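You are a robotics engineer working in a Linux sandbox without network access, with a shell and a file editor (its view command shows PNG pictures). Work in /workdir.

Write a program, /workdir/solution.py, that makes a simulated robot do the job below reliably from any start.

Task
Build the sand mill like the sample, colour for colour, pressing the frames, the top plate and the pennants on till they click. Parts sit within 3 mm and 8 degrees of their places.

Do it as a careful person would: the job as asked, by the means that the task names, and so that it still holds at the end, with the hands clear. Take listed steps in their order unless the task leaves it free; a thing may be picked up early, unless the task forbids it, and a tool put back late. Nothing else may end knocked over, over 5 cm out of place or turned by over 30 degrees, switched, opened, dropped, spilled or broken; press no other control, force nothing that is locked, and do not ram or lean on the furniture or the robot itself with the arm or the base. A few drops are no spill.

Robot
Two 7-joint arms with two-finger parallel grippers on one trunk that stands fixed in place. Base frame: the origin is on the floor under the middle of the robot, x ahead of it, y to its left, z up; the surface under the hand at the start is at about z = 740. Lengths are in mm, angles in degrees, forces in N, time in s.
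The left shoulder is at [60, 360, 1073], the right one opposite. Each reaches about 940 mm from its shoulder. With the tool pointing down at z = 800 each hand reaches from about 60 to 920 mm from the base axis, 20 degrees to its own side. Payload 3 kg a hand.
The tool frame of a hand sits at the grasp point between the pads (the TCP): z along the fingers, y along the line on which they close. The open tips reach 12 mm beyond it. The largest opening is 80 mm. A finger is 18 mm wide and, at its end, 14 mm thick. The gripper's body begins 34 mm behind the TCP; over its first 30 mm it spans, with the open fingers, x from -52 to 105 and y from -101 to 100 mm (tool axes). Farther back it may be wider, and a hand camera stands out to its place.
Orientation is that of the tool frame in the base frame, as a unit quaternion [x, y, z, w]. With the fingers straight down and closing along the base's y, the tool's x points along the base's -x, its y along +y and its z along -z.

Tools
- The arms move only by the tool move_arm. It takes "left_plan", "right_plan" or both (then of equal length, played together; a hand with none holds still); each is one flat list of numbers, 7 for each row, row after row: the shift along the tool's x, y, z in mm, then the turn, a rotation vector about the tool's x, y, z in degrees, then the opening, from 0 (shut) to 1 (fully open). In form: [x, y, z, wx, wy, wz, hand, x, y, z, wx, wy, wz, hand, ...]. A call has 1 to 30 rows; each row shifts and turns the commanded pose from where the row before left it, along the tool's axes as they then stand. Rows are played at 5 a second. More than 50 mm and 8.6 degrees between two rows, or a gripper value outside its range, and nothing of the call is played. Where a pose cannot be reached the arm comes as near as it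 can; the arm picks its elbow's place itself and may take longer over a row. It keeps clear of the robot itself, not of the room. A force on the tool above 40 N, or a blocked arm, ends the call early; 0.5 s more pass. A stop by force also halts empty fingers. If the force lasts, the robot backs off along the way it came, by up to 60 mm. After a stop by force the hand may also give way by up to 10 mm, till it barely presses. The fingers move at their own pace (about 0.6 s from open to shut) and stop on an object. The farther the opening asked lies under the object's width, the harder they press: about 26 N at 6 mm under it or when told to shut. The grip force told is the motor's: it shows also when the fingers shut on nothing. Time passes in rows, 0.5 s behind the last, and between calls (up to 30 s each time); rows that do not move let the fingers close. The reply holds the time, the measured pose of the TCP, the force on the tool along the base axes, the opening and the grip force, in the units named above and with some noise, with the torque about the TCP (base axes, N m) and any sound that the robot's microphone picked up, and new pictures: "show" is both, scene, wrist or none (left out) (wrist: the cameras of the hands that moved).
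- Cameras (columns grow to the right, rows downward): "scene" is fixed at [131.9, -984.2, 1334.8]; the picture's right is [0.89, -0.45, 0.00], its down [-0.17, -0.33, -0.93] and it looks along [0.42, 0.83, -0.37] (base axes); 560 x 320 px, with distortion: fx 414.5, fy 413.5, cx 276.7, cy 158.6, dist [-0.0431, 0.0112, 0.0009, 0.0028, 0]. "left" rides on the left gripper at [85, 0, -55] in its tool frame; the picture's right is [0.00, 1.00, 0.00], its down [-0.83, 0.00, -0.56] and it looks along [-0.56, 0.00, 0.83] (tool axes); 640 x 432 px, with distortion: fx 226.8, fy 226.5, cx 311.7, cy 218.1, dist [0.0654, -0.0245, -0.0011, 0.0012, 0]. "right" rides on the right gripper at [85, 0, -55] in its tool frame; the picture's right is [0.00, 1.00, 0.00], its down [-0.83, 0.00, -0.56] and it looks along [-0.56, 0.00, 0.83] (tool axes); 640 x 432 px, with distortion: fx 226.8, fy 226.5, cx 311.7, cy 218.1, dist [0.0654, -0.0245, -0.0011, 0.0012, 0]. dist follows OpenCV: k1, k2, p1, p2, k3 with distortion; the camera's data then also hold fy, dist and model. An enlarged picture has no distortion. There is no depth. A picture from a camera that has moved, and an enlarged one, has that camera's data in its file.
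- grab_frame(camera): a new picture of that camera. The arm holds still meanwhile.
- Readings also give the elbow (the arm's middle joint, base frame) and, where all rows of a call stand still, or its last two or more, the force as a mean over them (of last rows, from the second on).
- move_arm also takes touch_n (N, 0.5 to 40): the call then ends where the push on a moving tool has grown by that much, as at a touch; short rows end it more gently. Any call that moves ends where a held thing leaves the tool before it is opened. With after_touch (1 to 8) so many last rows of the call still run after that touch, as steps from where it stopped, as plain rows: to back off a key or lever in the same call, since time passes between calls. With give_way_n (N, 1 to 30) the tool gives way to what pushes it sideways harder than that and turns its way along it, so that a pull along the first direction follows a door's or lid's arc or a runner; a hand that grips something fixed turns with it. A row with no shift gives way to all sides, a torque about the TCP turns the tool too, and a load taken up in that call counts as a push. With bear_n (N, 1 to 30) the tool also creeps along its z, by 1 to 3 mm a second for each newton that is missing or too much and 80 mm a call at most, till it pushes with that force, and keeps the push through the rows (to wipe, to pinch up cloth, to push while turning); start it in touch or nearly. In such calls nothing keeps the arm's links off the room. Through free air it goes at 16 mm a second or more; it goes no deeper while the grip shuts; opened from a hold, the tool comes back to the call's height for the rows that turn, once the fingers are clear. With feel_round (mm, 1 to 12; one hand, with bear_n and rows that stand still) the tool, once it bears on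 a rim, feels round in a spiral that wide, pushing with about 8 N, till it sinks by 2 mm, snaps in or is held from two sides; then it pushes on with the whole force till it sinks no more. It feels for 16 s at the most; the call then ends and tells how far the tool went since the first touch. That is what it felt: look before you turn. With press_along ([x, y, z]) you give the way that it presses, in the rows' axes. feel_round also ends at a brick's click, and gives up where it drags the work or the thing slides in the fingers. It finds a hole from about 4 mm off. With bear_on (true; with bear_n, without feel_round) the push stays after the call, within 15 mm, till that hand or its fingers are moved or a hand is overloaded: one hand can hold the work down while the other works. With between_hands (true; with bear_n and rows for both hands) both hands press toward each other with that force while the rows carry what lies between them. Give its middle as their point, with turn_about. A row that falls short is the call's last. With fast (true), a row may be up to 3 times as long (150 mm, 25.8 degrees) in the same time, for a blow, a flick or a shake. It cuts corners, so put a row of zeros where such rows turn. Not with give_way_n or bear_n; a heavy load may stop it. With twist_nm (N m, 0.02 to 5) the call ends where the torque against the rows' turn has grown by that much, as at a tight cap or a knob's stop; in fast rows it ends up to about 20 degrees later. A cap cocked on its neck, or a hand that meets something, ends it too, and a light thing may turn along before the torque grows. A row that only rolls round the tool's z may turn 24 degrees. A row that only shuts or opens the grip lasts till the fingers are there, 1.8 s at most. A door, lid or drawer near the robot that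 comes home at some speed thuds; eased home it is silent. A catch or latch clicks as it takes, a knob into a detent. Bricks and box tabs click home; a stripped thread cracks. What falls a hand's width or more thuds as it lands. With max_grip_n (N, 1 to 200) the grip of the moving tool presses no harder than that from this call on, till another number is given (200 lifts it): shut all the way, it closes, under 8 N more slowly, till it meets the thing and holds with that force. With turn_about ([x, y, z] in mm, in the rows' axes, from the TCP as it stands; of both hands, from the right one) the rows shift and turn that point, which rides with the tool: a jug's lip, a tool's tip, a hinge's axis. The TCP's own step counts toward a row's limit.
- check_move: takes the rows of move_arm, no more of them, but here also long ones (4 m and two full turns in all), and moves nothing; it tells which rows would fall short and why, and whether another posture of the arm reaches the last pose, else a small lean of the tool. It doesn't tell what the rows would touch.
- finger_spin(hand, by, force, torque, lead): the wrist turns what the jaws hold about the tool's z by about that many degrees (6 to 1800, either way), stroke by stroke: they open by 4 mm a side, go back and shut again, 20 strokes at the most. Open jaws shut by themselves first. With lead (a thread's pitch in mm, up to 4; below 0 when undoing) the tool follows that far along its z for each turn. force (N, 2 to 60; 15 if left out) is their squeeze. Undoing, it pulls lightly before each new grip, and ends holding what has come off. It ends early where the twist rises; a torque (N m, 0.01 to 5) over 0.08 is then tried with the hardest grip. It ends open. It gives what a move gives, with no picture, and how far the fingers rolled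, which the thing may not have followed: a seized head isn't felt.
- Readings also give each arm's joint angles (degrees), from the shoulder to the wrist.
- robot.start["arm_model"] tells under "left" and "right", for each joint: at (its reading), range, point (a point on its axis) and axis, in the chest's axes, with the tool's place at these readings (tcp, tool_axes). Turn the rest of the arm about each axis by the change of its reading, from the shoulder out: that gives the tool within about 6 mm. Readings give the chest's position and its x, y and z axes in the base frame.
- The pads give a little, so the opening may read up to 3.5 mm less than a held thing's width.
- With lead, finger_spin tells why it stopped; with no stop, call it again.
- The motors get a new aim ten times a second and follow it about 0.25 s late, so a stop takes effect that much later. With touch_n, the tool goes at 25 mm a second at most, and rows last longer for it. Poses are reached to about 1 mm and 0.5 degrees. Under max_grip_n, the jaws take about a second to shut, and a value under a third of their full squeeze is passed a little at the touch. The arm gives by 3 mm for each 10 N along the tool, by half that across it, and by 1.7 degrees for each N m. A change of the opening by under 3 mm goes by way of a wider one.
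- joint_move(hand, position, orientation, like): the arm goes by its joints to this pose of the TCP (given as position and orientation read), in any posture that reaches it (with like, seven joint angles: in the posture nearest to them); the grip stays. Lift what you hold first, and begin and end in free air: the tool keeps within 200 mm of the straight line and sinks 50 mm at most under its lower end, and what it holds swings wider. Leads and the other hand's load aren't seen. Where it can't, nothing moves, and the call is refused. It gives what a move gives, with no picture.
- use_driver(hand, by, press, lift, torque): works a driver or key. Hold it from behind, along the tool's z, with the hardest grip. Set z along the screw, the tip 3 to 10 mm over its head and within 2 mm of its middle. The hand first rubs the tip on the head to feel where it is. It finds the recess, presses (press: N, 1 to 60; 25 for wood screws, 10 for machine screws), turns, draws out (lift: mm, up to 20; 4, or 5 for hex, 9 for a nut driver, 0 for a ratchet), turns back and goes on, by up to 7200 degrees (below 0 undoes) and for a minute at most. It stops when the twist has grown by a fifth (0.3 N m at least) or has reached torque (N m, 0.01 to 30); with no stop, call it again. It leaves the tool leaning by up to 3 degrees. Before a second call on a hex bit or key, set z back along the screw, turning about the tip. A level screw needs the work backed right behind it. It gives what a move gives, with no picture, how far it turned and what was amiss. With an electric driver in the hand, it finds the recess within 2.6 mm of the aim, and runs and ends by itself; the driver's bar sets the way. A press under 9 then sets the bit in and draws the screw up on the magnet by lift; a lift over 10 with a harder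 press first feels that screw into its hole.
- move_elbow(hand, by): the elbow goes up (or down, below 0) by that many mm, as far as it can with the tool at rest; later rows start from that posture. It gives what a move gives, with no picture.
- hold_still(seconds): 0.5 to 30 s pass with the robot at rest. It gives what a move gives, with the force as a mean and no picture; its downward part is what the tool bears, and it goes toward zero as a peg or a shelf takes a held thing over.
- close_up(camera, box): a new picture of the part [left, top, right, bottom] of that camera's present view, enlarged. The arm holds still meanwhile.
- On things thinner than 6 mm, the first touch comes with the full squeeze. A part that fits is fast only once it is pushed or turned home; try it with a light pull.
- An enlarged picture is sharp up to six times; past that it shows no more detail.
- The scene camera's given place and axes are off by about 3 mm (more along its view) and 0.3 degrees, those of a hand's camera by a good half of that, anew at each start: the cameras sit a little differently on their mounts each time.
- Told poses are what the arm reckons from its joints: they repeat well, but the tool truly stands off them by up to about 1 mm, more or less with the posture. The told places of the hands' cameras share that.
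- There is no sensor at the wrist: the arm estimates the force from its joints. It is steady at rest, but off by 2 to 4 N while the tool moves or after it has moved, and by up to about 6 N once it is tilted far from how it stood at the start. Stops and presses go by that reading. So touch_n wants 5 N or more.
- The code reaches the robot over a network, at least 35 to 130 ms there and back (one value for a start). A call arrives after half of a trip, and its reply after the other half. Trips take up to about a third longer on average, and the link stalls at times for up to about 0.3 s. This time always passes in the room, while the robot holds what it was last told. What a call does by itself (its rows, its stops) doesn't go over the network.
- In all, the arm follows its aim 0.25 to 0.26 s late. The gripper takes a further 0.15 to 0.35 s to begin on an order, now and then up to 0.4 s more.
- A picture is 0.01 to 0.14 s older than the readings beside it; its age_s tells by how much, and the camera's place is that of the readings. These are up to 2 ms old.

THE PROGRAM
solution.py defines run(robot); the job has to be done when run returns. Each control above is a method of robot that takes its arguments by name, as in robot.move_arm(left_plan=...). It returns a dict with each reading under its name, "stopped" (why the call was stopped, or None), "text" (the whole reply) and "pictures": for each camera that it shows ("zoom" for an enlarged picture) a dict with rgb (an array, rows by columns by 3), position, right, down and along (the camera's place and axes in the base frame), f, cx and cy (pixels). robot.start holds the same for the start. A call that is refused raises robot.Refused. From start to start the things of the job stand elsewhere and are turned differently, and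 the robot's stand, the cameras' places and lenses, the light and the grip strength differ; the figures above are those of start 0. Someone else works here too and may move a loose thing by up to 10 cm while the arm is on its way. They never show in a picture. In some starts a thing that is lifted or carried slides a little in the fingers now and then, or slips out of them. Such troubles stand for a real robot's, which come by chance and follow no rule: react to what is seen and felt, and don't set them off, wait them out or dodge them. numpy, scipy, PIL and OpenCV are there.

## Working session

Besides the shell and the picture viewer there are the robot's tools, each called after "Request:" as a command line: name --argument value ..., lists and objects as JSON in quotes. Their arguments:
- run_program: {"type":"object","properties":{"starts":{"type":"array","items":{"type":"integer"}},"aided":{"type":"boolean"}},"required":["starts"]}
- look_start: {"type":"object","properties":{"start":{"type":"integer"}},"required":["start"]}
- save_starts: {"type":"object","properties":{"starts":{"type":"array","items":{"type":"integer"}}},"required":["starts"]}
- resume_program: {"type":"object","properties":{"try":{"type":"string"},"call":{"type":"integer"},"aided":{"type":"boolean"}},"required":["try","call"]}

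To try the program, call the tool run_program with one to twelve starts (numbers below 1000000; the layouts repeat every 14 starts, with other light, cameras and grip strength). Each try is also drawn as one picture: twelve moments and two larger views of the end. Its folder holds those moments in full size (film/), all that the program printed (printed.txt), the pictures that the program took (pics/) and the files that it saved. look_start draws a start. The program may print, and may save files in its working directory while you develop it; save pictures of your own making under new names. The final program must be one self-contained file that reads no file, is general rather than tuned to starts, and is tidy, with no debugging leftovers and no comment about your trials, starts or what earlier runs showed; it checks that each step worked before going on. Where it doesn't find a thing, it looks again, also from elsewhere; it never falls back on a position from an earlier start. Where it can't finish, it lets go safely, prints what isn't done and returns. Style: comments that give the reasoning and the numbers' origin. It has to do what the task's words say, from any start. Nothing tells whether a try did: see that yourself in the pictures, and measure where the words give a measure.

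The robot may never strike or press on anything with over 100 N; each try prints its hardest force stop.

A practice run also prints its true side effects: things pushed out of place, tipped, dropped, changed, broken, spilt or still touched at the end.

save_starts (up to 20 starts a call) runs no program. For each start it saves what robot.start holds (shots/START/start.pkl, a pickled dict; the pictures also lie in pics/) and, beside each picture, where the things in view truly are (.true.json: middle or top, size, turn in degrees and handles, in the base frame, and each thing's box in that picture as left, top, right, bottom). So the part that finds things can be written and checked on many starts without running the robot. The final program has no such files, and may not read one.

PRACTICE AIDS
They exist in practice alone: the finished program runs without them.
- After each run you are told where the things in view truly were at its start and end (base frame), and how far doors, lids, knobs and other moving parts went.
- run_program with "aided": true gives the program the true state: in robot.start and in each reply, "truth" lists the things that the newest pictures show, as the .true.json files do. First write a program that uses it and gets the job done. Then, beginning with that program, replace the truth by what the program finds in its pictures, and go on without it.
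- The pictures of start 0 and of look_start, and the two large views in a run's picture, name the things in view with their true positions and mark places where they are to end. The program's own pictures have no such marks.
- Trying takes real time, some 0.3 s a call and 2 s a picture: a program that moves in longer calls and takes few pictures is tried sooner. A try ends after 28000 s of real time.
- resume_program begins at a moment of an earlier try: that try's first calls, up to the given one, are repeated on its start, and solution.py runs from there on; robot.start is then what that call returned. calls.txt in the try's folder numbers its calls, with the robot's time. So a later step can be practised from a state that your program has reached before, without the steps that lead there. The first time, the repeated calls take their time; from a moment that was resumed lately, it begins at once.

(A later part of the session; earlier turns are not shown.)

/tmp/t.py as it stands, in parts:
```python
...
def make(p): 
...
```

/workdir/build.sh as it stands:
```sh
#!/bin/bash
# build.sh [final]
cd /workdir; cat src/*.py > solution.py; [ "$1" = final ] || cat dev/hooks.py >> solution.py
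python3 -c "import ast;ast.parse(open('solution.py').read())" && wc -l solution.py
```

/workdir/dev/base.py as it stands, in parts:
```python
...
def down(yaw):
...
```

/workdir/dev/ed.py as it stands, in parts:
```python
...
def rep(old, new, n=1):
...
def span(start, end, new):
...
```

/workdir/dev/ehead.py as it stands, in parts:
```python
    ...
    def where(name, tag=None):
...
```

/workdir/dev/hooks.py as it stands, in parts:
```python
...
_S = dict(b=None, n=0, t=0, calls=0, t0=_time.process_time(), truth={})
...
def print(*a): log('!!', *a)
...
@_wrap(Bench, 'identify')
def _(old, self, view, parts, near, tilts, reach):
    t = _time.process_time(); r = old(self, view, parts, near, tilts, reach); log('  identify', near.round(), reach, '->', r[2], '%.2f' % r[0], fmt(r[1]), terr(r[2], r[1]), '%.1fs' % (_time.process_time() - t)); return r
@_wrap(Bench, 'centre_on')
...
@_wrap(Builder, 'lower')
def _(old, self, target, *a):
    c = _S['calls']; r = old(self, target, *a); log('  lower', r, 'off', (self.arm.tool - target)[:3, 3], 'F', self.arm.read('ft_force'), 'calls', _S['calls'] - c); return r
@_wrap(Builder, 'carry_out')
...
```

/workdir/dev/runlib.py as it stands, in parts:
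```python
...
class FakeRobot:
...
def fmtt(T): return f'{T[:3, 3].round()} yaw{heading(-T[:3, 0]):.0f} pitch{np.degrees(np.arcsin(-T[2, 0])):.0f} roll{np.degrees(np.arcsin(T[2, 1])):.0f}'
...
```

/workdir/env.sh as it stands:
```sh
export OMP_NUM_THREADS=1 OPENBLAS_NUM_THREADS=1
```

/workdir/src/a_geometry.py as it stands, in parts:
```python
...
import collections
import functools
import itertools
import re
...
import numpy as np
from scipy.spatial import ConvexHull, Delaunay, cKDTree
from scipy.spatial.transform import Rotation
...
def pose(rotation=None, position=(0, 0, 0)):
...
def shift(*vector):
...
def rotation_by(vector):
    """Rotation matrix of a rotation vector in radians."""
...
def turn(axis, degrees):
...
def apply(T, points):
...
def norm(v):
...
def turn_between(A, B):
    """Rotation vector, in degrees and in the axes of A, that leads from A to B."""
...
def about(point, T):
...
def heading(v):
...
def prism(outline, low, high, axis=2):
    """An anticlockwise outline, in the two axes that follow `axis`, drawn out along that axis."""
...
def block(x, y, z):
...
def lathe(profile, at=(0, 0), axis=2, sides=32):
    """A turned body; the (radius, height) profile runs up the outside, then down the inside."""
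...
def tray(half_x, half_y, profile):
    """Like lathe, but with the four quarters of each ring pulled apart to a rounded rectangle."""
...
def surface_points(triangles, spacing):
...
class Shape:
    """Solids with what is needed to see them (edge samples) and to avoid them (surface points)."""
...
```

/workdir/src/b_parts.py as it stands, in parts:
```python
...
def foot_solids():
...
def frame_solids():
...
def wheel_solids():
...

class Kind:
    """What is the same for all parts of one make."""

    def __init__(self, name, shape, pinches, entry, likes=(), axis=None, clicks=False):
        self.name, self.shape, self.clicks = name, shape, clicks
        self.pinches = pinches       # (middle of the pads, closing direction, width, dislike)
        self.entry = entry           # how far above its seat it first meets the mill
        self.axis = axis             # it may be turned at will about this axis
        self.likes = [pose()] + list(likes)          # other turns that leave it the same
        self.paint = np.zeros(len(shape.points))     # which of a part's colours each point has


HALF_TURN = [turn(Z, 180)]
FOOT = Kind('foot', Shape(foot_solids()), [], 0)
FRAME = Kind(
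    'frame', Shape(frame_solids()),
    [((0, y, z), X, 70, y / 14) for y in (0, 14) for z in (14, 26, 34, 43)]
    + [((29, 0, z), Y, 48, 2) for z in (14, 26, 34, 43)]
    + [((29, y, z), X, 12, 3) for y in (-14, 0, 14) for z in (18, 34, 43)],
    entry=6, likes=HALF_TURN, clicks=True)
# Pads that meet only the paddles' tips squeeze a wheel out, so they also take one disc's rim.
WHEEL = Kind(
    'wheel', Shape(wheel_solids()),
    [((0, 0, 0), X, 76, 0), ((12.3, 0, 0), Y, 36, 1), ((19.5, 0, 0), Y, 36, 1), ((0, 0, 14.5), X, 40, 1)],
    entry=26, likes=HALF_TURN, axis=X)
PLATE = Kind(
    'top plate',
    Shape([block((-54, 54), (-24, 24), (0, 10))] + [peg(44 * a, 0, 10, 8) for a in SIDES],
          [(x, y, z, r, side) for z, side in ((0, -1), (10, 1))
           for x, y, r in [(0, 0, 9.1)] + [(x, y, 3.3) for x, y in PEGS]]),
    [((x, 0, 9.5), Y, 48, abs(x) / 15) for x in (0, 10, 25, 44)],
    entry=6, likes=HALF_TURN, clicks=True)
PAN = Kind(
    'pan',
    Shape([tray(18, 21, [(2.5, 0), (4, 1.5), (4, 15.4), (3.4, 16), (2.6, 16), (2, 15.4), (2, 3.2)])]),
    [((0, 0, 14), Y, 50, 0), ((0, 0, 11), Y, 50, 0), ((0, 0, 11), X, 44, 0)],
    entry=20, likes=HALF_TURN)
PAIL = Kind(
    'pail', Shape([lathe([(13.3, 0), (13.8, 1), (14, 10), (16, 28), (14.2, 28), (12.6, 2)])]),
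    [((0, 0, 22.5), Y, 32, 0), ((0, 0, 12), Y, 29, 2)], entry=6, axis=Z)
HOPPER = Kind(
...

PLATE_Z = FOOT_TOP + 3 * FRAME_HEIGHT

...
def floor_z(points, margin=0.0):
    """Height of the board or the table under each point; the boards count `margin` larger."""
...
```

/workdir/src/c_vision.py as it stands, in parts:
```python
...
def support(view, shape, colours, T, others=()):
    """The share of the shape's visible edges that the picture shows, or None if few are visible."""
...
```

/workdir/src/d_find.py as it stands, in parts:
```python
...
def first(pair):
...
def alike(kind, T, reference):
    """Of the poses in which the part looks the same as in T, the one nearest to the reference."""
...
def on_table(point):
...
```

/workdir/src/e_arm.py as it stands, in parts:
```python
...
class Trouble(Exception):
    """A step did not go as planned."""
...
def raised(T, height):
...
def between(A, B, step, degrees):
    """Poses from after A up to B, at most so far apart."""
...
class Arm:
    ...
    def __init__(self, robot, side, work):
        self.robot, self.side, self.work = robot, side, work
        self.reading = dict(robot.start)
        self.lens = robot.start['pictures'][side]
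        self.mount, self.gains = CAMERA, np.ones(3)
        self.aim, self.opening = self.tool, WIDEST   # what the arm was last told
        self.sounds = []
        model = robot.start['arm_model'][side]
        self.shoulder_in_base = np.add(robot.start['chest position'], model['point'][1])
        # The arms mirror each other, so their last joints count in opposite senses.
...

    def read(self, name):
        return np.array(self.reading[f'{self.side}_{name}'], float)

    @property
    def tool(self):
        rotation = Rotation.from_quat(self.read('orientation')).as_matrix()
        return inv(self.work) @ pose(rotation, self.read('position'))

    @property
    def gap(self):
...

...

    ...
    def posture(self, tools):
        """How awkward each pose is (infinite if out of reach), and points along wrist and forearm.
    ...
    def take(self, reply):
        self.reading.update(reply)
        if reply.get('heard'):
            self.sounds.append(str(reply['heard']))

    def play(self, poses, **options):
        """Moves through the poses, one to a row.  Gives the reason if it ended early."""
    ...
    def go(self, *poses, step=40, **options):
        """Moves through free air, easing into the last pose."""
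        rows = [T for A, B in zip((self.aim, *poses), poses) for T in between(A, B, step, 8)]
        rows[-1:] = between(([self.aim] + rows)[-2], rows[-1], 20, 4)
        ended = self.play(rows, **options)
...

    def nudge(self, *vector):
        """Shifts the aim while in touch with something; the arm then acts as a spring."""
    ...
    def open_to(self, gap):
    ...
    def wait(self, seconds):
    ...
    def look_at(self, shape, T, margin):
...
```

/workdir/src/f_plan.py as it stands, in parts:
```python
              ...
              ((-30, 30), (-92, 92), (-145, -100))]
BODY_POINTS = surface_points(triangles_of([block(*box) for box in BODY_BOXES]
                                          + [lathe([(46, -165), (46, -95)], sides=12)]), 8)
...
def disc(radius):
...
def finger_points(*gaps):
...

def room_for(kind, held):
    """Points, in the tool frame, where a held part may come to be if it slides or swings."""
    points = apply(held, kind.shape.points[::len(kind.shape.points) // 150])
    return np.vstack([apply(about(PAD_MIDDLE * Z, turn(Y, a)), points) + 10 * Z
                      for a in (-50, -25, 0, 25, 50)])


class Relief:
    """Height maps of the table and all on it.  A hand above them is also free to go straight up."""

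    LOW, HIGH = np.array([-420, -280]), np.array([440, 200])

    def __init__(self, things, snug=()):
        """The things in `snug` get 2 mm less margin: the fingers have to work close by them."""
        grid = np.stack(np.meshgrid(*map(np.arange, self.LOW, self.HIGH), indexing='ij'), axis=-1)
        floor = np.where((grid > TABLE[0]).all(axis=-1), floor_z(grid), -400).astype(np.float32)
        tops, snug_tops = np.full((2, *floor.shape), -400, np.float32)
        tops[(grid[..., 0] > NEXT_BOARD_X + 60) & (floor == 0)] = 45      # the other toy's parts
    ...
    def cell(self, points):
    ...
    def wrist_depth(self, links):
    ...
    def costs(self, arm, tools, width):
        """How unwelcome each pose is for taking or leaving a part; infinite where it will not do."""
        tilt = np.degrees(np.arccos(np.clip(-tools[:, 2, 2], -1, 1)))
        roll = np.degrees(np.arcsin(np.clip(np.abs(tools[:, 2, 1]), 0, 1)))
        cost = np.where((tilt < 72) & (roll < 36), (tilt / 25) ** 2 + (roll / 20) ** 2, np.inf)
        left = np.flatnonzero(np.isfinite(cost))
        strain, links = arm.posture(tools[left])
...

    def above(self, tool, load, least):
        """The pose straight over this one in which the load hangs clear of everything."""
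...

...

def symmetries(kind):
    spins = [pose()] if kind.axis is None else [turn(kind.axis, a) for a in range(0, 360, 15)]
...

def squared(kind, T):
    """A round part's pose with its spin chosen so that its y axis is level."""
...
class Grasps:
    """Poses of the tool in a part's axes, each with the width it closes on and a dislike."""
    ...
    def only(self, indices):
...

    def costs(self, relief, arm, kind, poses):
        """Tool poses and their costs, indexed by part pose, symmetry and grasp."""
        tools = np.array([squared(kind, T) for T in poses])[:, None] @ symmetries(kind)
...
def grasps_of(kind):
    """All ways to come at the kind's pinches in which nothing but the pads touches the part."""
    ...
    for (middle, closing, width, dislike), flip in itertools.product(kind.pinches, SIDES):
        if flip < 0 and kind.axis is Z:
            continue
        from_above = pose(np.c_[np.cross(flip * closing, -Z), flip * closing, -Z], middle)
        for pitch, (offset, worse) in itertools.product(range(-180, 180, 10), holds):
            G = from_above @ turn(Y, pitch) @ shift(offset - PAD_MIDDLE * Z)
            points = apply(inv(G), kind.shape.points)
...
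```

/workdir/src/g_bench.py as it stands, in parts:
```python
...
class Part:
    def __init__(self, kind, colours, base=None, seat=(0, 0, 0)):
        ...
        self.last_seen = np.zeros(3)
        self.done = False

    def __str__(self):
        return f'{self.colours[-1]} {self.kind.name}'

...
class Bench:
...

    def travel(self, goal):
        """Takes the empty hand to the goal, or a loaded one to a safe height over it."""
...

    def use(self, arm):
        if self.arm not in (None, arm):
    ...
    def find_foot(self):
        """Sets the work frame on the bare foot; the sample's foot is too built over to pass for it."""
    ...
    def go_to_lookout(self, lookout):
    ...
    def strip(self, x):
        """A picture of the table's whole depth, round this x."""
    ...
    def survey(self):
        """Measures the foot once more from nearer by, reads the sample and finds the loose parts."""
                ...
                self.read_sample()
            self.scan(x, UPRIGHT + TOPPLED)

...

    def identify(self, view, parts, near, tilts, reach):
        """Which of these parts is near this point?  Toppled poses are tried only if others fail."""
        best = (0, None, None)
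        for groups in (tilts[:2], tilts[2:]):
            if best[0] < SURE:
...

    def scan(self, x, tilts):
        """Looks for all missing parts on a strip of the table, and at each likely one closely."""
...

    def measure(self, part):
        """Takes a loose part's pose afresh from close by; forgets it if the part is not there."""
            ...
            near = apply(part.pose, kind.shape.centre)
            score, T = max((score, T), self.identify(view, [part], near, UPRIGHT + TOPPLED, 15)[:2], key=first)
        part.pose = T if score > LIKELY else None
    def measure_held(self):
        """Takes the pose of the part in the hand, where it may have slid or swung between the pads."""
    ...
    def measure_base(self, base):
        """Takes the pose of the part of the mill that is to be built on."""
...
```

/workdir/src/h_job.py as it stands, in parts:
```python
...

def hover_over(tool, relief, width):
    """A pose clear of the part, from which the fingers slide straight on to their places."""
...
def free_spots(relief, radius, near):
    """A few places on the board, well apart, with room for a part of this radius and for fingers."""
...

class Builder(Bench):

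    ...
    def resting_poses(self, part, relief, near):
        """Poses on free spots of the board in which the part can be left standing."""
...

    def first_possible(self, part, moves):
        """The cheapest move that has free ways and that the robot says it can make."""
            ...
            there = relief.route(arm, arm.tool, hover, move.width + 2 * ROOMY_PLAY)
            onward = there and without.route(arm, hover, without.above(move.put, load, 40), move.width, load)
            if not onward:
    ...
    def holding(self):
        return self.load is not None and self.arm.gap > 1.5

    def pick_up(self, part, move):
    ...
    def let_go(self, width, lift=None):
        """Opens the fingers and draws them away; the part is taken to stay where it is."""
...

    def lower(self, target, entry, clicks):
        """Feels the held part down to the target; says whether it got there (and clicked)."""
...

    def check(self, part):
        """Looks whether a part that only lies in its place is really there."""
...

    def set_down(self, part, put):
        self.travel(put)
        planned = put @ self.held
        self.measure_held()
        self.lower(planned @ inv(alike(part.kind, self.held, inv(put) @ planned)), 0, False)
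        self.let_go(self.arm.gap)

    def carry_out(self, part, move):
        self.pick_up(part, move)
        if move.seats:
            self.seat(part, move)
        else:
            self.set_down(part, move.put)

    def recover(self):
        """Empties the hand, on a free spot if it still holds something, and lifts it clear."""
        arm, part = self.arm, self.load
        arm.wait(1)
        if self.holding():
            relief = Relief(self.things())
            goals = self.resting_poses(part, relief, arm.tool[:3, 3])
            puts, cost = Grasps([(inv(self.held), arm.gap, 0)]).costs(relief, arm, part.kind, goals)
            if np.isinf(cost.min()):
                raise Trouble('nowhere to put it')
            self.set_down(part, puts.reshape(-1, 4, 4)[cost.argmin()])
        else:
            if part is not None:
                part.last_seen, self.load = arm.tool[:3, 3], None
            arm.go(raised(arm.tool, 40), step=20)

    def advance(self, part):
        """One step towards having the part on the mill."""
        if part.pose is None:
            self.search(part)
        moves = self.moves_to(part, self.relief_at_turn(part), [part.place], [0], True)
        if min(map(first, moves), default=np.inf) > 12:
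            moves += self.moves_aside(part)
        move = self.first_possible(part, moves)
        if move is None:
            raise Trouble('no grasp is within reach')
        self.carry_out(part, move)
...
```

View /tmp/show.png

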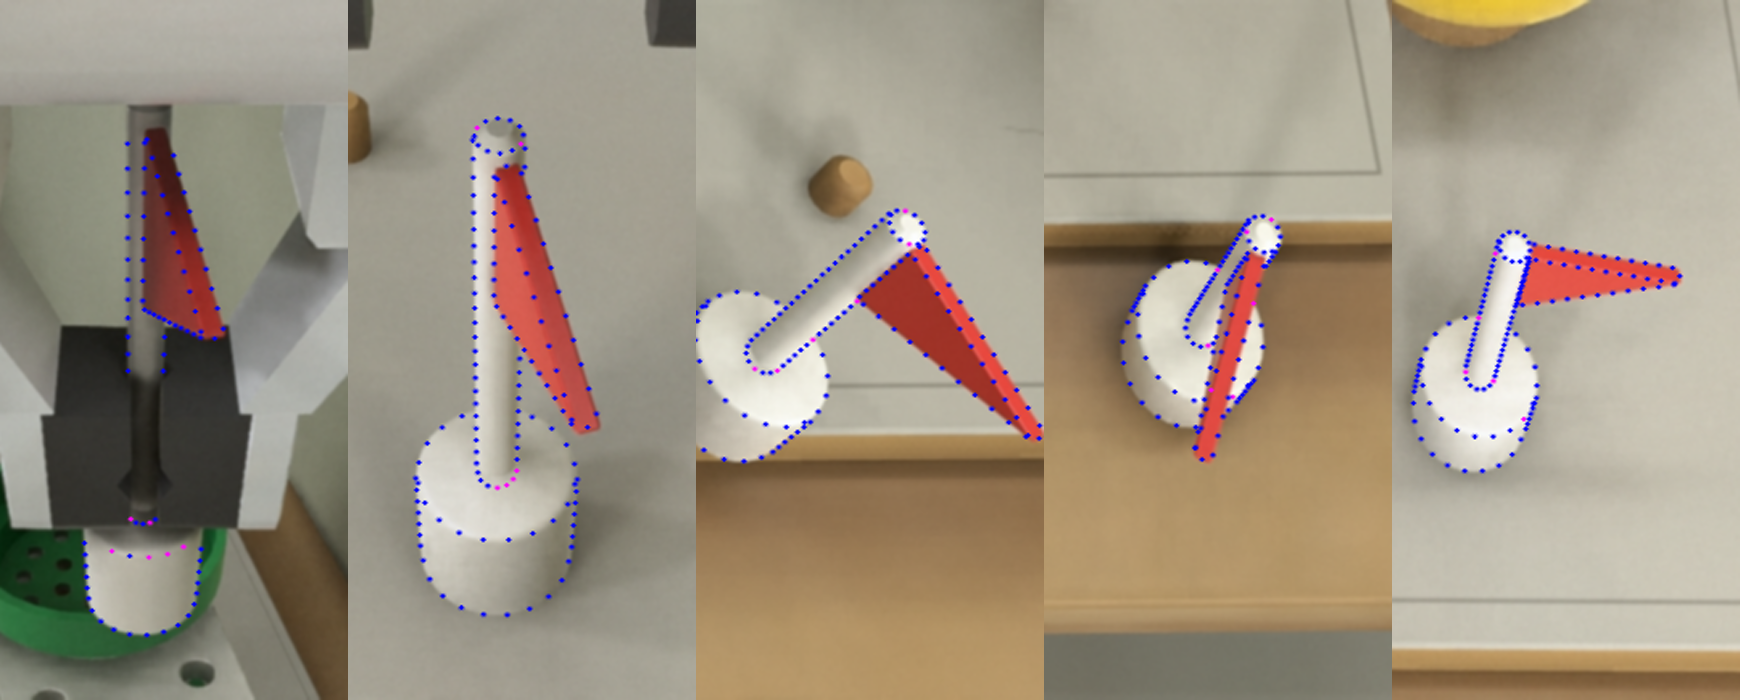

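```bash
cd /workdir && . ./env.sh && python3 - <<'E'
exec(open('dev/ed.py').read())
span("class Kind:", "PLATE_Z = ", '''class Kind:
    """What is the same for all parts of one make."""

    def __init__(self, name, shape, pinches, entry, sides=(), likes=(), axis=None, clicks=False):
        self.name, self.shape, self.clicks = name, shape, clicks
        self.pinches = pinches       # (middle of the pads, closing direction, width, dislike)
        self.entry = entry           # how far above its seat it first meets the mill
        self.sides = sides           # its tilt when on its side, then tilts from which it tips to that
        self.axis = axis             # it may be turned at will about this axis
        self.likes = [pose()] + list(likes)          # other turns that leave it the same
        self.paint = np.zeros(len(shape.points))     # which of a part's colours each point has


def all_round(step):
    return [turn(Z, a)[:3, 1] for a in range(0, 180, step)]


HALF_TURN = [turn(Z, 180)]
MAKESHIFT = 10                       # dislike of a hold that only serves to get a part out of a corner
FOOT = Kind('foot', Shape(foot_solids()), [], 0)
FRAME = Kind(
    'frame', Shape(frame_solids()),
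    [((0, y, z), X, 70, y / 14) for y in (0, 14) for z in (10, 24, 34, 43)]
    + [((29, 0, z), Y, 48, 2) for z in (10, 24, 34, 43)]
    + [((29, y, z), X, 12, 3) for y in (-15, 0, 15) for z in (14, 30, 44)],
    entry=6, sides=(90, 75, 105), likes=HALF_TURN, clicks=True)
# Pads that meet only the paddles' tips squeeze a wheel out, so they take the axle or a disc.
WHEEL = Kind(
    'wheel', Shape(wheel_solids()),
    [((0, 0, 0), X, 76, 0), ((12.3, 0, 0), Y, 36, 2), ((19.5, 0, 0), Y, 36, 2),
     ((0, 0, 14.5), X, 41, 1), ((32, 0, 0), Y, 7, MAKESHIFT)],
    entry=26, likes=HALF_TURN, axis=X)
PLATE = Kind(
    'top plate',
    Shape([block((-54, 54), (-24, 24), (0, 10))] + [peg(44 * a, 0, 10, 8) for a in SIDES],
          [(x, y, z, r, side) for z, side in ((0, -1), (10, 1))
           for x, y, r in [(0, 0, 9.1)] + [(x, y, 3.3) for x, y in PEGS]]),
    [((x, 0, z), Y, 48, x / 15) for x in (0, 10, 25, 44) for z in (9.5, 3)]
    + [((44, 0, 19.5), way, 6, MAKESHIFT) for way in all_round(30)],
    entry=6, sides=(90,), likes=HALF_TURN, clicks=True)
PAN = Kind(
    'pan',
    Shape([tray(18, 21, [(2.5, 0), (4, 1.5), (4, 15.4), (3.4, 16), (2.6, 16), (2, 15.4), (2, 3.2)])]),
    [((0, 0, z), way, width, 0) for way, width in ((Y, 50), (X, 44)) for z in (15, 11, 5)]
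    + [((0, 24, 14), Y, 2, MAKESHIFT), ((21, 0, 14), X, 2, MAKESHIFT)],
    entry=20, sides=(90, 80, 100), likes=HALF_TURN)
PAIL = Kind(
    'pail', Shape([lathe([(13.3, 0), (13.8, 1), (14, 10), (16, 28), (14.2, 28), (12.6, 2)])]),
    [((0, 0, 22.5), Y, 32, 0), ((0, 0, 7), Y, 29, 1)], entry=6, sides=(86, 100, 110), axis=Z)
HOPPER = Kind(
    'hopper',
    Shape([lathe([(8, 0), (8, 9), (13, 9), (13, 12.4), (27, 30), (27, 40), (24.8, 40), (24.8, 31),
                  (6, 12), (6, 0.5)])]),
    [((0, 0, 34), Y, 54, 0), ((0, 0, 30), Y, 54, 1), ((0, 0, -1), Y, 16, 4),
     ((0, 25, 41), Y, 4, MAKESHIFT)],
    entry=9, sides=(58, 70, 80, 90, 100), axis=Z)
SIEVE = Kind(
    'sieve',
    Shape([lathe([(22, 0), (22, 6.8), (27, 6.8), (27, 17), (24.8, 17), (24.8, 9), (20.5, 9),
                  (20.5, 2)])]),
    [((0, 0, z), Y, 54, abs(z - 12) / 8) for z in (16, 12, 8)] + [((0, 25, 19), Y, 4, MAKESHIFT)],
    entry=7, sides=(90, 80, 70), axis=Z)
PENNANT = Kind(
    'pennant',
    Shape([lathe([(8, 0), (8, 15)], sides=20), lathe([(2, 15), (2, 60.3)], sides=12),
           prism([(43.1, 1.8), (58.9, 1.8), (50.9, 21.7)], -1, 1, axis=1)]),
    [((0, 0, 27), way, 4, 0) for way in all_round(15)] + [((0, 0, 9), way, 16, 0) for way in all_round(30)]
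    + [((13, 0, 51), Y, 2, MAKESHIFT)],
    entry=8, sides=(96,), clicks=True)
PENNANT.paint[(PENNANT.shape.points[:, 0] > 2.1) & (PENNANT.shape.points[:, 2] > 40)] = 1   # the flag

''')
span("def room_for(", "class Relief:", '''def room_for(kind, held):
    """A held part's points in the tool frame, then where they get to if it slides and swings."""
    points = apply(held, kind.shape.points[::len(kind.shape.points) // 150])
    return np.array([points] + [apply(about(PAD_MIDDLE * Z, turn(Y, a)), points) + 10 * Z
                                for a in (-50, -25, 0, 25, 50)])


def two_levels(needed):
    """Splits a way so that, with each piece at its greatest needed height, it runs lowest."""
    needed = maximum_filter1d(needed, 5)
    before, after = np.maximum.accumulate(needed), np.maximum.accumulate(needed[::-1])[::-1]
    share = np.linspace(0, 1, len(needed))
    k = np.argmin(share * before + (1 - share) * after)
    return k, before[k], after[k]


''')
rep("from scipy.spatial import ConvexHull, Delaunay, cKDTree", "from scipy.ndimage import maximum_filter1d\nfrom scipy.spatial import ConvexHull, Delaunay")
span("    def above(self, tool, load, least):", "def symmetries(", '''    def above(self, tool, load):
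        """The pose straight over this one in which the load hangs well clear of what is under it."""
        return raised(tool, np.clip(self.depth(tool[None], np.vstack(load), 3)[0], 40, 80))

    def route(self, arm, A, B, gap, load=()):
        """Poses that lead from A up, across and down to B, as low as is safe; None if none do."""
        hand = [BODY_POINTS, finger_points(gap, arm.gap)[::2]]
        at_start, at_end = pose(B[:3, :3], A[:3, 3]), pose(A[:3, :3], B[:3, 3])
        lowest = min(A[2, 3], B[2, 3])
        # Where the wall or a tower leaves no room to turn on the way, turn at the front of the board.
        hubs = [[pose(T[:3, :3], (x, y, lowest)) for T in (A, B)]
                for x in ((A[0, 3] + B[0, 3]) / 2, -170, 110) for y in (-20, -90)]
        options = []
        for vias in [[], [at_start], [at_end]] + hubs:
            if options and len(vias) == 2:
                break
            stops = [A, *vias, B]
            keys = [A] + [T for P, Q in zip(stops, stops[1:]) for T in arm.way(P, Q)]
            legs = [[A]] + [between(P, Q, 12, 6) for P, Q in zip(keys, keys[1:])]
            dense, corners = np.array(sum(legs, [])), np.cumsum([len(leg) for leg in legs]) - 1
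            depth = self.depth(dense, np.vstack([*hand, *load]), 3)
            # At its ends and by the wall, a way has to do with the working margin.
            cramped = (depth > 1000) | ~np.isin(np.arange(len(dense)), np.arange(3, len(dense) - 3))
            depth[cramped] = self.depth(dense[cramped], np.vstack([*hand, *load[:1]]), 0) + 14
            needed = dense[:, 2, 3] + np.maximum(depth, self.wrist_depth(arm.posture(dense)[1]))
            needed[[0, -1]] = A[2, 3], B[2, 3]
            split, before, after = two_levels(np.maximum(needed, lowest))
            levels = ([(k, before) for k in (*corners[corners < split], split)]
                      + [(k, after) for k in (split, *corners[corners > split])])
            keys = np.array([raised(dense[k], z - dense[k, 2, 3]) for k, z in levels] + [B])
            if needed.max() < 1000 and np.isfinite(arm.posture(keys[1:-1])[0]).all():
                options.append((norm(np.diff(keys[:, :3, 3], axis=0)).sum() + 2 * before + after
                                + 80 * len(vias), list(keys)))
        return min(options, key=first)[1] if options else None


''')
rep('''        if flip < 0 and kind.axis is Z:
            continue
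''', '''        if flip < 0 and kind.axis is Z and not middle[1]:
            continue
''')
rep("itertools.product(range(-180, 180, 10), holds):", "itertools.product(range(-180, 180, 10),\n                                                        holds[:1] if dislike == MAKESHIFT else holds):")
rep('''        rows = [T for A, B in zip((self.aim, *poses), poses) for T in between(A, B, step, 8)]
''', '''        rows = [T for A, B in zip((self.aim, *poses), poses) if not np.allclose(A, B, atol=1e-3)
                for T in between(A, B, step, 8)] or [self.aim]
''')
rep('''        self.sounds = []
''', '''        self.clicks = 0                              # joints heard to snap shut, less those heard to pop open
''')
rep('''        if reply.get('heard'):
            self.sounds.append(str(reply['heard']))
''', '''        heard = str(reply.get('heard'))
        self.clicks += heard.count('snap') - heard.count('pop')
''')
span("    def travel(self, goal):", "    def use(self", '''    def loose(self):
        return [p for p in self.parts if not p.done and p.pose is not None]

    def top(self):
        """The highest part so far on the tower's axis."""
        return [p for p in (self.foot, *self.parts) if p.done and p.kind not in (PAN, PAIL, WHEEL, PENNANT)][-1]

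    def travel(self, goal):
        """Takes the empty hand to the goal, or a loaded one to a safe height over it."""
        relief, load = Relief(self.things()), ()
        if self.load:
            load = room_for(self.load.kind, self.held)
            goal = relief.above(goal, load)
        route = relief.route(self.arm, self.arm.tool, goal, self.arm.opening, load)
        if route is None:
            raise Trouble('no free way')
        self.arm.go(*route, step=30 if self.load else 45)

''')
span("    def scan(self, x, tilts):", "    def measure(self, part):", '''    def try_spot(self, view, parts, spot):
        """Takes the pose of whichever of these parts a close look shows to be at the spot."""
        score, T, part = self.identify(view, parts, spot, 35)
        if score > 0.2:
            close = self.arm.look_at(part.kind.shape, T, 14)
            score, T, part = self.identify(close, parts if score < LIKELY else [part],
                                           apply(T, part.kind.shape.centre), 12)
            if score > LIKELY:
                part.pose, part.last_seen = T, T[:3, 3]

    def scan(self, x):
        """On a strip of the table, forgets the parts that have gone and looks for all missing ones."""
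        view = self.strip(x)
        for part in self.loose():
            if abs(part.pose[0, 3] - x) < 120:
                score = support(view, *part.looks, self.things(part))
                if score is not None and score < LIKELY:
                    self.measure(part)
        for colour in [*PLASTICS, 'white']:
            tried = []
            while len(tried) < 5:
                missing = [p for p in self.parts if p.pose is None and colour in p.colours]
                fresh = [s for s in (spots(view, colour, self.things()) if missing else [])
                         if on_table(s) and abs(s[0] - x) < 150 and all(norm(s - t) > 25 for t in tried)]
                if not fresh:
                    break
                tried.append(fresh[0])
                self.try_spot(view, missing, fresh[0])

    def look_on_mill(self, part):
        top = self.top()
        spot = np.array([TOWER_X, 0, apply(top.pose, top.kind.shape.hull)[:, 2].max() + 10])
        self.go_to_lookout((spot + (0, -50, 80), 90, 10))
        self.try_spot(self.arm.look_at(FRAME.shape, shift(spot - FRAME.shape.centre), 40), [part], spot)

    def search(self, part):
        """Looks over the whole board again, since other things may have moved, too; then elsewhere."""
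        lookouts = sorted(LOOKOUTS, key=lambda l: (l not in LOOKOUTS[:3], abs(l[0][0] - part.last_seen[0])))
        for count, lookout in enumerate(lookouts[:3] + [None] + lookouts[3:]):
            if count >= 3 and part.pose is not None:
                return
            with contextlib.suppress(Trouble):
                if lookout:
                    self.go_to_lookout(lookout)
                    self.scan(lookout[0][0] + 200 * np.cos(np.radians(lookout[1])))
                else:
                    self.look_on_mill(part)
        if part.pose is None:
            raise Trouble('it was not found')

''')
rep("import functools\n", "import contextlib\nimport functools\n")
rep("self.scan(x, UPRIGHT + TOPPLED)", "self.scan(x)")
rep("def identify(self, view, parts, near, tilts, reach):", "def identify(self, view, parts, near, reach):")
rep("for groups in (tilts[:2], tilts[2:]):", "for groups in (UPRIGHT, TOPPLED):")
rep("near, UPRIGHT + TOPPLED, 15)", "near, 15)")
rep("def _(old, self, view, parts, near, tilts, reach):", "def _(old, self, view, parts, near, reach):")
rep("old(self, view, parts, near, tilts, reach)", "old(self, view, parts, near, reach)")
rep('''    @property
    def design(self):''', '''    @property
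    def looks(self):
        return self.kind.shape, self.colours, self.pose

    @property
    def design(self):''')

span("class Builder(Bench):", "    def first_possible(", '''def resting_poses(kind, spots, tilt):
    """The part, tilted by this angle and turned every way, touching the board at each spot."""
    tips = [turn(Y, tilt)]
    if tilt % 180 and kind.axis is None:
        tips = [turn(axis, s * tilt) for axis in (X, Y) for s in SIDES[len(kind.likes) - 1:]]
    yaws = [0] if kind.axis is Z and not tilt % 180 else range(0, 360 if tilt else 360 // len(kind.likes), 30)
    poses = []
    for spot, yaw, tip in itertools.product(spots, yaws, tips):
        T = turn(Z, yaw) @ tip @ shift(-kind.shape.centre)
        poses.append(shift(*spot, -apply(T, kind.shape.hull)[:, 2].min()) @ T)
    return poses


class Builder(Bench):

    # Choosing a move

    def moves_to(self, part, relief, goals, later, seats):
        """Ways to take the part to one of the goals; `later` is the cost still to come after each."""
        moves, grasps = [], grasps_of(part.kind)
        for arm in self.arms:
            picks, pick_cost = (a[0] for a in grasps.costs(relief, arm, part.kind, [part.pose]))
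            pick_cost += grasps.dislikes * (1 + seats) + 0.7 * (arm is not self.arm)
            useful = cheapest(pick_cost.min(axis=0) + grasps.tilt_costs(part.kind, goals), 400 if seats else 40)
            if not useful:
                continue
            puts, put_cost = grasps.only(useful).costs(relief, arm, part.kind, goals)
            put_cost += np.reshape(later, (-1, 1, 1))
            puts, put_cost = puts.reshape(-1, len(useful), 4, 4), put_cost.reshape(-1, len(useful))
            for n, k in enumerate(useful):
                for i, j in itertools.product(cheapest(pick_cost[:, k], 5), cheapest(put_cost[:, n], 5)):
                    cost = pick_cost[i, k] + put_cost[j, n] + norm(turn_between(picks[i, k], puts[j, n])) / 300
                    moves.append(Move(cost, arm, picks[i, k], puts[j, n], grasps.widths[k], seats))
        return moves

    def onward_costs(self, kind, relief, poses, goals):
        """For each pose that a part might be in, the cost of the best move from there to a goal."""
        best, grasps = np.full(len(poses), np.inf), grasps_of(kind)
        grasps = grasps.only(cheapest(grasps.tilt_costs(kind, poses) + grasps.tilt_costs(kind, goals)
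                                      + grasps.dislikes, 300 if len(goals) == 1 else 60) or [0])
        for arm in self.arms:
            cost = grasps.costs(relief, arm, kind, goals)[1].min(axis=(0, 1)) + 2 * grasps.dislikes
            useful = cheapest(cost + grasps.tilt_costs(kind, poses), 30)
            if useful:
                picks = grasps.only(useful).costs(relief, arm, kind, poses)[1]
                best = np.minimum(best, (picks + cost[useful]).min(axis=(1, 2)))
        return best

    def pick_cost(self, part, relief):
        grasps = grasps_of(part.kind)
        return min((grasps.costs(relief, arm, part.kind, [part.pose])[1] + grasps.dislikes).min()
                   for arm in self.arms)

    def relief_for(self, part, seated=()):
        """What stands in the way of handling the part, once these other parts are on the mill."""
        things = {p: (p.kind.shape, p.place) for p in seated}
        if part.base.done:
            things[part.base] = part.base.thing
        return Relief(self.things(part, *things) + [things[p] for p in things if p is not part.base],
                      [things[p] for p in things if p is part.base])

    def ahead_of(self, part):
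        return [p for p in self.parts[:self.parts.index(part)] if not p.done]

    def places_aside(self, part, near):
        """Sets of poses in which to leave a part on the board, each pose with the cost still to come.

        Upright is best.  The hand can tip a part by little more than a right angle, so one that lies
        upside down is first laid on its side, or, failing even that, just taken to where there is room.
        """
        kind, relief = part.kind, self.relief_for(part, self.ahead_of(part))
        spots = free_spots(Relief(self.things(part)), kind.shape.radius, near)
        upright = resting_poses(kind, spots, 0)
        if not spots:
            return
        later = np.minimum(self.onward_costs(kind, relief, upright, [part.place]), 30)
        yield upright, later + 5
        askew = resting_poses(kind, spots, 12)
        yield askew, np.full(len(askew), 20)
        better = upright
        for tilt, *others in filter(None, (kind.sides, kind.sides and (180, 168))):
            poses = resting_poses(kind, spots, tilt)
            later = np.minimum.reduce([self.onward_costs(kind, relief, poses, [part.place]),
                                       self.onward_costs(kind, relief, poses, better) + 8, [60] * len(poses)])
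            yield poses + [raised(T, 5) for T in poses], np.r_[later, later + 5]
            for other in others:
                tipping = resting_poses(kind, spots, other)
                yield tipping, np.repeat(later, len(tipping) // len(poses))
            better = poses

    def move_aside(self, part, rivals=()):
        """The best move to a free spot, or one of the rival moves if that is better."""
        relief = Relief(self.things(part))
        for goals, later in self.places_aside(part, part.pose[:3, 3]):
            move = self.first_possible(part, self.moves_to(part, relief, goals, later, False) + list(rivals))
            if move:
                return move
        return self.first_possible(part, rivals)

    def soon_shut_in(self, part):
        """Loose parts that the tower would put out of easy reach, beginning with this part on it."""
        for other in self.loose():
            if other is not part and norm(other.pose[:2, 3] - (TOWER_X, 0)) < 200:
                at_turn = self.pick_cost(other, self.relief_for(other, self.ahead_of(other)))
                if at_turn > 8:
                    now = self.pick_cost(other, self.relief_for(other))
                    if now + 4 < at_turn and now + 1 < self.pick_cost(other, self.relief_for(other, [part])):
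                        yield other

    def in_the_way(self, part):
        """Loose parts whose going would make this one easier to get at; the most telling first."""
        near = [p for p in self.loose() if p is not part and norm(p.pose[:2, 3] - part.pose[:2, 3]) < 200
                or p is not part and norm(p.pose[:2, 3] - part.place[:2, 3]) < 160]

        def cost_without(*others):
            relief = Relief(self.things(part, part.base, *others), [part.base.thing])
            return (min(50, self.pick_cost(part, relief))
                    + min(50, self.onward_costs(part.kind, relief, [part.place], [part.place])[0]))

        if cost_without(*near) > cost_without() - 4:
            return []
        return sorted(near, key=lambda p: (cost_without(p), norm(p.pose[:2, 3] - part.pose[:2, 3])))

    def next_move(self, part):
        """The move that best serves to get this part on the mill, and the part that is to make it."""
        for other in self.soon_shut_in(part) if part.kind.clicks else ():
            move = other.shifts < 2 and self.move_aside(other)
            if move:
                return other, move
        relief = self.relief_for(part)
        moves = self.moves_to(part, relief, [part.place], [0], True)
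        move = self.first_possible(part, [m for m in moves if m.cost < 10 + 10 * part.shifts])
        if not move and np.isfinite(self.onward_costs(part.kind, relief, [part.place], [part.place])[0]):
            move = self.move_aside(part, moves)
        if move:
            return part, move
        for other in self.in_the_way(part):
            move = self.move_aside(other)
            if move:
                return other, move
        raise Trouble('no grasp is within reach')

''')
rep('''def hover_over(''', '''def cheapest(costs, count):
    return [k for k in np.argsort(costs)[:count] if np.isfinite(costs[k])]


def hover_over(''')
rep('''        self.done = False

    def __str__''', '''        self.done = False
        self.shifts = 0                              # how often it has been set aside

    def __str__''')
rep('''        tilt = np.degrees(np.arccos(np.clip(-tools[:, 2, 2], -1, 1)))
        roll = np.degrees(np.arcsin(np.clip(np.abs(tools[:, 2, 1]), 0, 1)))
        cost = np.where((tilt < 72) & (roll < 36), (tilt / 25) ** 2 + (roll / 20) ** 2, np.inf)
''', '''        cost = tilt_cost(tools[:, 2])
''')
rep('''def room_for(''', '''def tilt_cost(ups):
    """The cost of leaning the hand; `ups` holds the upward direction in the tool's axes."""
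    tilt = np.degrees(np.arccos(np.clip(-ups[..., 2], -1, 1)))
    roll = np.degrees(np.arcsin(np.clip(np.abs(ups[..., 1]), 0, 1)))
    return np.where((tilt < 72) & (roll < 36), (tilt / 25) ** 2 + (roll / 20) ** 2, np.inf)


def room_for(''')
rep('''    def costs(self, relief, arm, kind, poses):
''', '''    def tilt_costs(self, kind, poses):
        """A quick lower bound on each grasp's cost with the part in any of these poses."""
        ups = np.array([squared(kind, T)[2] for T in poses]).round(2)
        ups = np.unique((np.unique(ups, axis=0)[:, None, None] @ symmetries(kind)).reshape(-1, 4), axis=0)
        ups = np.einsum('pi,gij->pgj', ups, self.tools)
        clear = (ups[..., :3] @ BODY_CORNERS.T).min(axis=-1) + ups[..., 3] > TABLE_Z
        return (tilt_cost(ups) + 20 * ~clear).min(axis=0)

    def costs(self, relief, arm, kind, poses):
''')
rep('''BODY_POINTS = surface_points(''', '''BODY_CORNERS = np.reshape([block(*box) for box in BODY_BOXES], (-1, 3))
BODY_POINTS = surface_points(''')
rep("without.above(move.put, load, 40)", "without.above(move.put, load)")

span("    def lower(self, target", "    def check(self, part):", '''    def clicks_due(self):
        """How many joints of the mill, as far as it is built, have not been heard to be shut."""
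        return sum(p.done and p.kind.clicks for p in self.parts) - sum(arm.clicks for arm in self.arms)

    def lower(self, kind, target):
        """Feels the held part down to the target; says whether it got there (and clicked)."""
        arm = self.arm
        arm.go(raised(target, kind.entry + 5), step=15)
        arm.go(raised(target, kind.entry + 2))
        idle, wiggles = arm.read('ft_force')[2], [1.5]
        for _ in range(30):
            above, lag = (arm.tool - target)[2, 3], (arm.tool - arm.aim)[2, 3]
            push = arm.read('ft_force')[2] - idle
            if kind.clicks and self.clicks_due() < 0:
                return True
            if above < (2.5 if kind.clicks else 3.8):
                # A click takes some 5 N; a loose part is down as soon as the arm hangs back.
                if above < -4 or (push > 14 if kind.clicks else lag > 1.3):
                    return not kind.clicks
            elif lag > 2.5 or push > 8:              # caught on a rim
                if not wiggles:
                    return False
                middle, radius = raised(arm.aim, lag - 1.5), wiggles.pop()
                arm.play([shift(radius * turn(Z, a)[:3, 0]) @ middle for a in range(0, 450, 45)] + [middle])
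            arm.nudge(0, 0, -np.clip(above / 2, 1.5, 3))
        return False

    def seat(self, part, move):
        arm, kind, target = self.arm, part.kind, move.put
        for offset in ((0, 0), (0, 0), (2, 0), (-2, 0)):
            self.travel(target)
            self.measure_held()
            self.measure_base(part.base)
            place = alike(kind, part.place, move.put @ self.held)
            target = place @ inv(self.held)
            if kind is WHEEL:                        # share the room between the walls with the fingers
                along = inv(self.held)[0, 3]
                target = shift(-np.sign(along) * np.clip(abs(along) - 11.5, 0, 3.5) / 2 * place[:3, 0]) @ target
            hand = np.vstack([BODY_POINTS, finger_points(arm.gap + 1)])
            if self.relief_for(part).depth(raised(target, 3)[None], hand, 0)[0] > 0 and (
                    norm(turn_between(target, move.put)) > 5 or norm((target - move.put)[:3, 3]) > 5):
                raise Trouble('it has slipped too far in the fingers')
            if self.lower(kind, shift(apply(turn(Z, heading(target[:3, 0])), (*offset, 0))) @ target):
                part.done = True
                self.let_go(arm.gap)
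                return self.check(part)
            arm.go(raised(target, kind.entry + 15), step=10)
        raise Trouble('it would not go home')

    def press_tower(self):
        """Shuts joints that were heard to pop open, by gripping the tower's top and bearing down."""
        top, options = self.top(), []
        grasps, relief = grasps_of(top.kind), self.relief_for(top)
        for arm in self.arms:
            tools, cost = (a[0] for a in grasps.costs(relief, arm, top.kind, [top.pose]))
            options += [Move(cost[i, k] + 3 * grasps.dislikes[k], arm, tools[i, k], tools[i, k], grasps.widths[k], True)
                        for i, k in np.argwhere(np.isfinite(cost))]
        move = self.first_possible(top, options)
        if move is None:
            raise Trouble('the top of the tower is out of reach')
        self.arm.opening = min(WIDEST, move.width + 2 * relief.play(move.pick, move.width))
        self.travel(raised(move.pick, 35))
        self.arm.go(move.pick, step=10, touch_n=10)
        self.load, self.held, top.pose = top, inv(self.arm.tool) @ top.pose, None
        self.arm.open_to(0)
        for _ in range(5):
            if self.clicks_due() > 0:
                self.arm.nudge(0, 0, -1.5)
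        self.let_go(move.width)

''')
span("    def set_down(self, part, put):", None, '''    def set_down(self, part, put):
        planned = put @ self.held
        self.travel(put)
        self.measure_held()
        tool = planned @ inv(alike(part.kind, self.held, inv(put) @ planned))
        hand = np.vstack([BODY_POINTS, finger_points(self.arm.gap + 2 * TIGHT_PLAY)])
        relief = Relief(self.things())
        if relief.depth(tool[None], hand, 0)[0] > 8:  # it has slipped, and the hand cannot make up for that
            tool = put
        points = np.vstack([hand, apply(self.held, part.kind.shape.hull)])
        tool = raised(tool, min(40, relief.depth(tool[None], points, 0)[0] + 0.5))
        self.arm.go(raised(tool, 10), step=15)
        self.arm.go(tool, step=4)
        self.let_go(self.arm.gap)
        part.shifts += 1
        self.measure(part)

    def carry_out(self, part, move):
        self.pick_up(part, move)
        if move.seats:
            self.seat(part, move)
        else:
            self.set_down(part, move.put)

    def recover(self):
        """Empties the hand, on a free spot if it still holds something, and lifts it clear."""
        arm, part = self.arm, self.load
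        arm.wait(1)
        arm.play([raised(arm.tool, 15), raised(arm.tool, 30)])
        if self.holding():
            relief, grasp = Relief(self.things()), Grasps([(inv(self.held), arm.gap, 0)])
            for goals, later in self.places_aside(part, arm.tool[:3, 3]):
                puts, cost = grasp.costs(relief, arm, part.kind, goals)
                for k in cheapest((cost + later[:, None, None]).ravel(), 3):
                    if self.holding():
                        with contextlib.suppress(Trouble):
                            return self.set_down(part, puts.reshape(-1, 4, 4)[k])
        if self.load:
            part.last_seen, self.load = arm.tool[:3, 3], None
            arm.open_to(arm.gap + 10)

    def finish(self, part):
        """Works at one part till it is on the mill, or till too much has gone wrong."""
        troubles = collections.Counter()
        for _ in range(14):
            try:
                if self.clicks_due() > 0:
                    self.press_tower()
                if part.pose is None:
                    self.search(part)
                if not part.done:
                    self.carry_out(*self.next_move(part))
            except Trouble as trouble:
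                print(f'{part}: {trouble}')
                troubles[str(trouble)] += 1
                self.recover()
            if (part.done and self.clicks_due() <= 0) or max(troubles.values(), default=0) > 1:
                return

    def build(self):
        self.find_foot()
        self.survey()
        for part in self.parts:
            if part.base.done:
                self.finish(part)
        self.use(None)


def run(robot):
    builder = Builder(robot)
    builder.build()
    print('Not done:', [str(p) for p in builder.parts if not p.done])
''')
rep("def _(old, self, target, *a):\n    c = _S['calls']; r = old(self, target, *a)", "def _(old, self, kind, target):\n    c = _S['calls']; r = old(self, kind, target)")
rep("return self.load is not None and self.arm.gap > 1.5", "return self.load is not None and self.arm.gap > 0.8")
E
./build.sh; cat dev/layouts.py; grep -h 'finger_gap\|gap' runs/012_start2/printed.txt | head
```

```text
1940 solution.py
import json,glob,numpy as np
short={'white catch pan':'pan','purple pail':'pail','yellow mill wheel':'wY','pink mill wheel':'wP','orange mill wheel':'wO','yellow hopper':'hop','green sieve':'sv','blue frame':'fB','red frame':'fR','green frame':'fG','white top plate':'pl','red pennant':'pen'}
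for s in range(14):
    T={}
    for f in glob.glob(f'shots/{s}/pics/*.true.json'):
        d=json.load(open(f)); d=d if isinstance(d,list) else d['things']
        for t in d: T[(t['name'],tuple(t['centre']))]=t
    S=[t for t in T.values() if t['name']=='sample mill'][0]; a=np.radians(S['yaw']); R=np.array([[np.cos(a),-np.sin(a)],[np.sin(a),np.cos(a)]])
    F=np.array(S['centre'][:2])-R@[190,78]
    out=[]
    for t in T.values():
        if t['name'] in short:
            c=R.T@(np.array(t['centre'][:2])-F); out.append(f"{short[t['name']]}({c[0]:.0f},{c[1]:.0f},{(t['yaw']-S['yaw']+180)%360-180:.0f}"+(f",t{t['tilt']}" if t['tilt']>3 and 'wheel' not in t['name'] else '')+')')
    print(s,F.round(),S['yaw'],' '.join(sorted(out)))
```

```bash
cd /workdir && . ./env.sh && cat > dev/sim.py <<'E'
"""kinematic stand-in for the robot, to try the planner offline"""
exec(open('/workdir/dev/runlib.py').read())
COM = {FRAME:(0,0,24), WHEEL:(0,0,0), PLATE:(0,0,5), PAN:(0,0,5), PAIL:(0,0,12), HOPPER:(0,0,24), SIEVE:(0,0,6), PENNANT:(1,0,17)}
def drop(kind, T, relief=None, rng=np.random.default_rng(0), n=400):
    """crude quasi-static settling on the height map"""
    P = kind.shape.points[::3] - COM[kind]; c = apply(T, COM[kind]); R = T[:3,:3]
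    def h(R, c):
        Q = P @ R.T + c * (1,1,0); f = floor_z(Q)
        if relief is not None: f = np.maximum(f, relief.fill[relief.cell(Q)])
        return (f - Q[:,2]).max()
    z = h(R, c)
    for k in range(n):
        s = rng.choice([.004,.02,.06]); R2 = rotation_by(rng.normal(0, s, 3) * (1,1,.2)) @ R; c2 = c + rng.normal(0, 25*s, 3); z2 = h(R2, c2)
        if z2 + .08 * norm((c2-c)[:2]) < z: R, c, z = R2, c2, z2
    return pose(R, np.r_[c[:2], z] - R @ COM[kind])
class Sim(Builder):
    verbose = True
    def __init__(s, d):
        super().__init__(FakeRobot()); s.rows = 0; s.moves = []
        for p, T, dn in zip((s.foot, *s.parts), d['poses'], d['done']): p.pose, p.done = T, dn
        for a in s.arms:
            a.work = d['work']; a.play = functools.partial(s.play, a); a.wait = lambda t: None; s.play(a, [a.rest])
        s.arm = s.arms[0]
    def play(s, a, poses, **o):
        T = a.aim = poses[-1]; B = a.work @ T; s.rows += len(poses) + 3
        a.reading[a.side+'_position'] = B[:3,3]; a.reading[a.side+'_orientation'] = Rotation.from_matrix(B[:3,:3]).as_quat()
        a.reading[a.side+'_finger_gap'] = max(a.opening, s.w - .5) if s.load and a is s.arm else a.opening
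    def measure(s, part):
        if s.fresh: part.pose = drop(part.kind, part.pose)
        s.fresh = True
    def measure_held(s): pass
    def measure_base(s, b): pass
    def look_round(s, *a): pass
    def check(s, part): part.pose = part.place
    def search(s, part): raise Trouble('not found')
    def lower(s, kind, target): s.arm.go(target); s.arm.clicks += kind.clicks; return True
    def carry_out(s, part, m):
        s.w = m.width; s.fresh = False; s.moves.append((part, m))
        if s.verbose and (s.verbose > 1 or not m.seats or m.cost > 8): print(f'  {time.process_time():.0f}s', part, 'seat' if m.seats else 'ASIDE', m.arm.side, 'c%.1f w%.0f' % (m.cost, m.width), fmtt(m.pick), '->', fmtt(m.put))
        super().carry_out(part, m)
def layout(run):
    import re
    run = sorted(glob.glob(f'/workdir/runs/{run}'))[0]
    n = int(re.search(r'p(\d+)\] MOVE', open(run + '/log.txt').read())[1])
    return pickle.load(open(f'{run}/v{n+1:03d}.pkl', 'rb'))
E
cat > dev/tplan.py <<'E'
exec(open('/workdir/dev/sim.py').read())
for k in COM:
    t=time.time(); print(k.name, len(grasps_of(k).tools), '%.1f' % (time.time()-t), end='; ')
print()
for run in sys.argv[1:]:
    b = Sim(layout(run)); print(run); t = time.process_time()
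    for p in b.parts:
        if p.base.done: b.finish(p)
    print(' => missing', [str(p) for p in b.parts if not p.done], 'moves', len(b.moves), 'sec', b.rows // 5, 'cpu %.0f' % (time.process_time() - t))
E
python3 dev/tplan.py 012_start2 012_start1 012_start3
```

```text
frame 769 1.1; wheel 204 0.2; top plate 1474 1.8; pan 1732 1.3; pail 286 0.1; hopper 327 0.4; sieve 434 0.3; pennant 2332 1.5; 
012_start2
red pennant: no grasp is within reach
red pennant: no grasp is within reach
 => missing ['red pennant'] moves 12 sec 216 cpu 32
012_start1
red frame: no grasp is within reach
red frame: no grasp is within reach
 => missing ['red frame', 'pink wheel', 'green frame', 'orange wheel', 'white top plate', 'yellow hopper', 'green sieve', 'red pennant', 'red pennant'] moves 4 sec 67 cpu 18
012_start3
  66s red frame seat left c21.6 w12 [-42. 139.  44.] yaw-95 pitch-51 roll3 -> [-49. -18. 121.] yaw-90 pitch-70 roll0
  70s green sieve ASIDE left c9.2 w54 [104. -15.  15.] yaw30 pitch10 roll0 -> [ 98. -97.  15.] yaw15 pitch10 roll0
red pennant: no grasp is within reach
red pennant: no grasp is within reach
red pennant: no grasp is within reach
red pennant: no grasp is within reach
 => missing ['red pennant', 'red pennant'] moves 12 sec 217 cpu 30
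```

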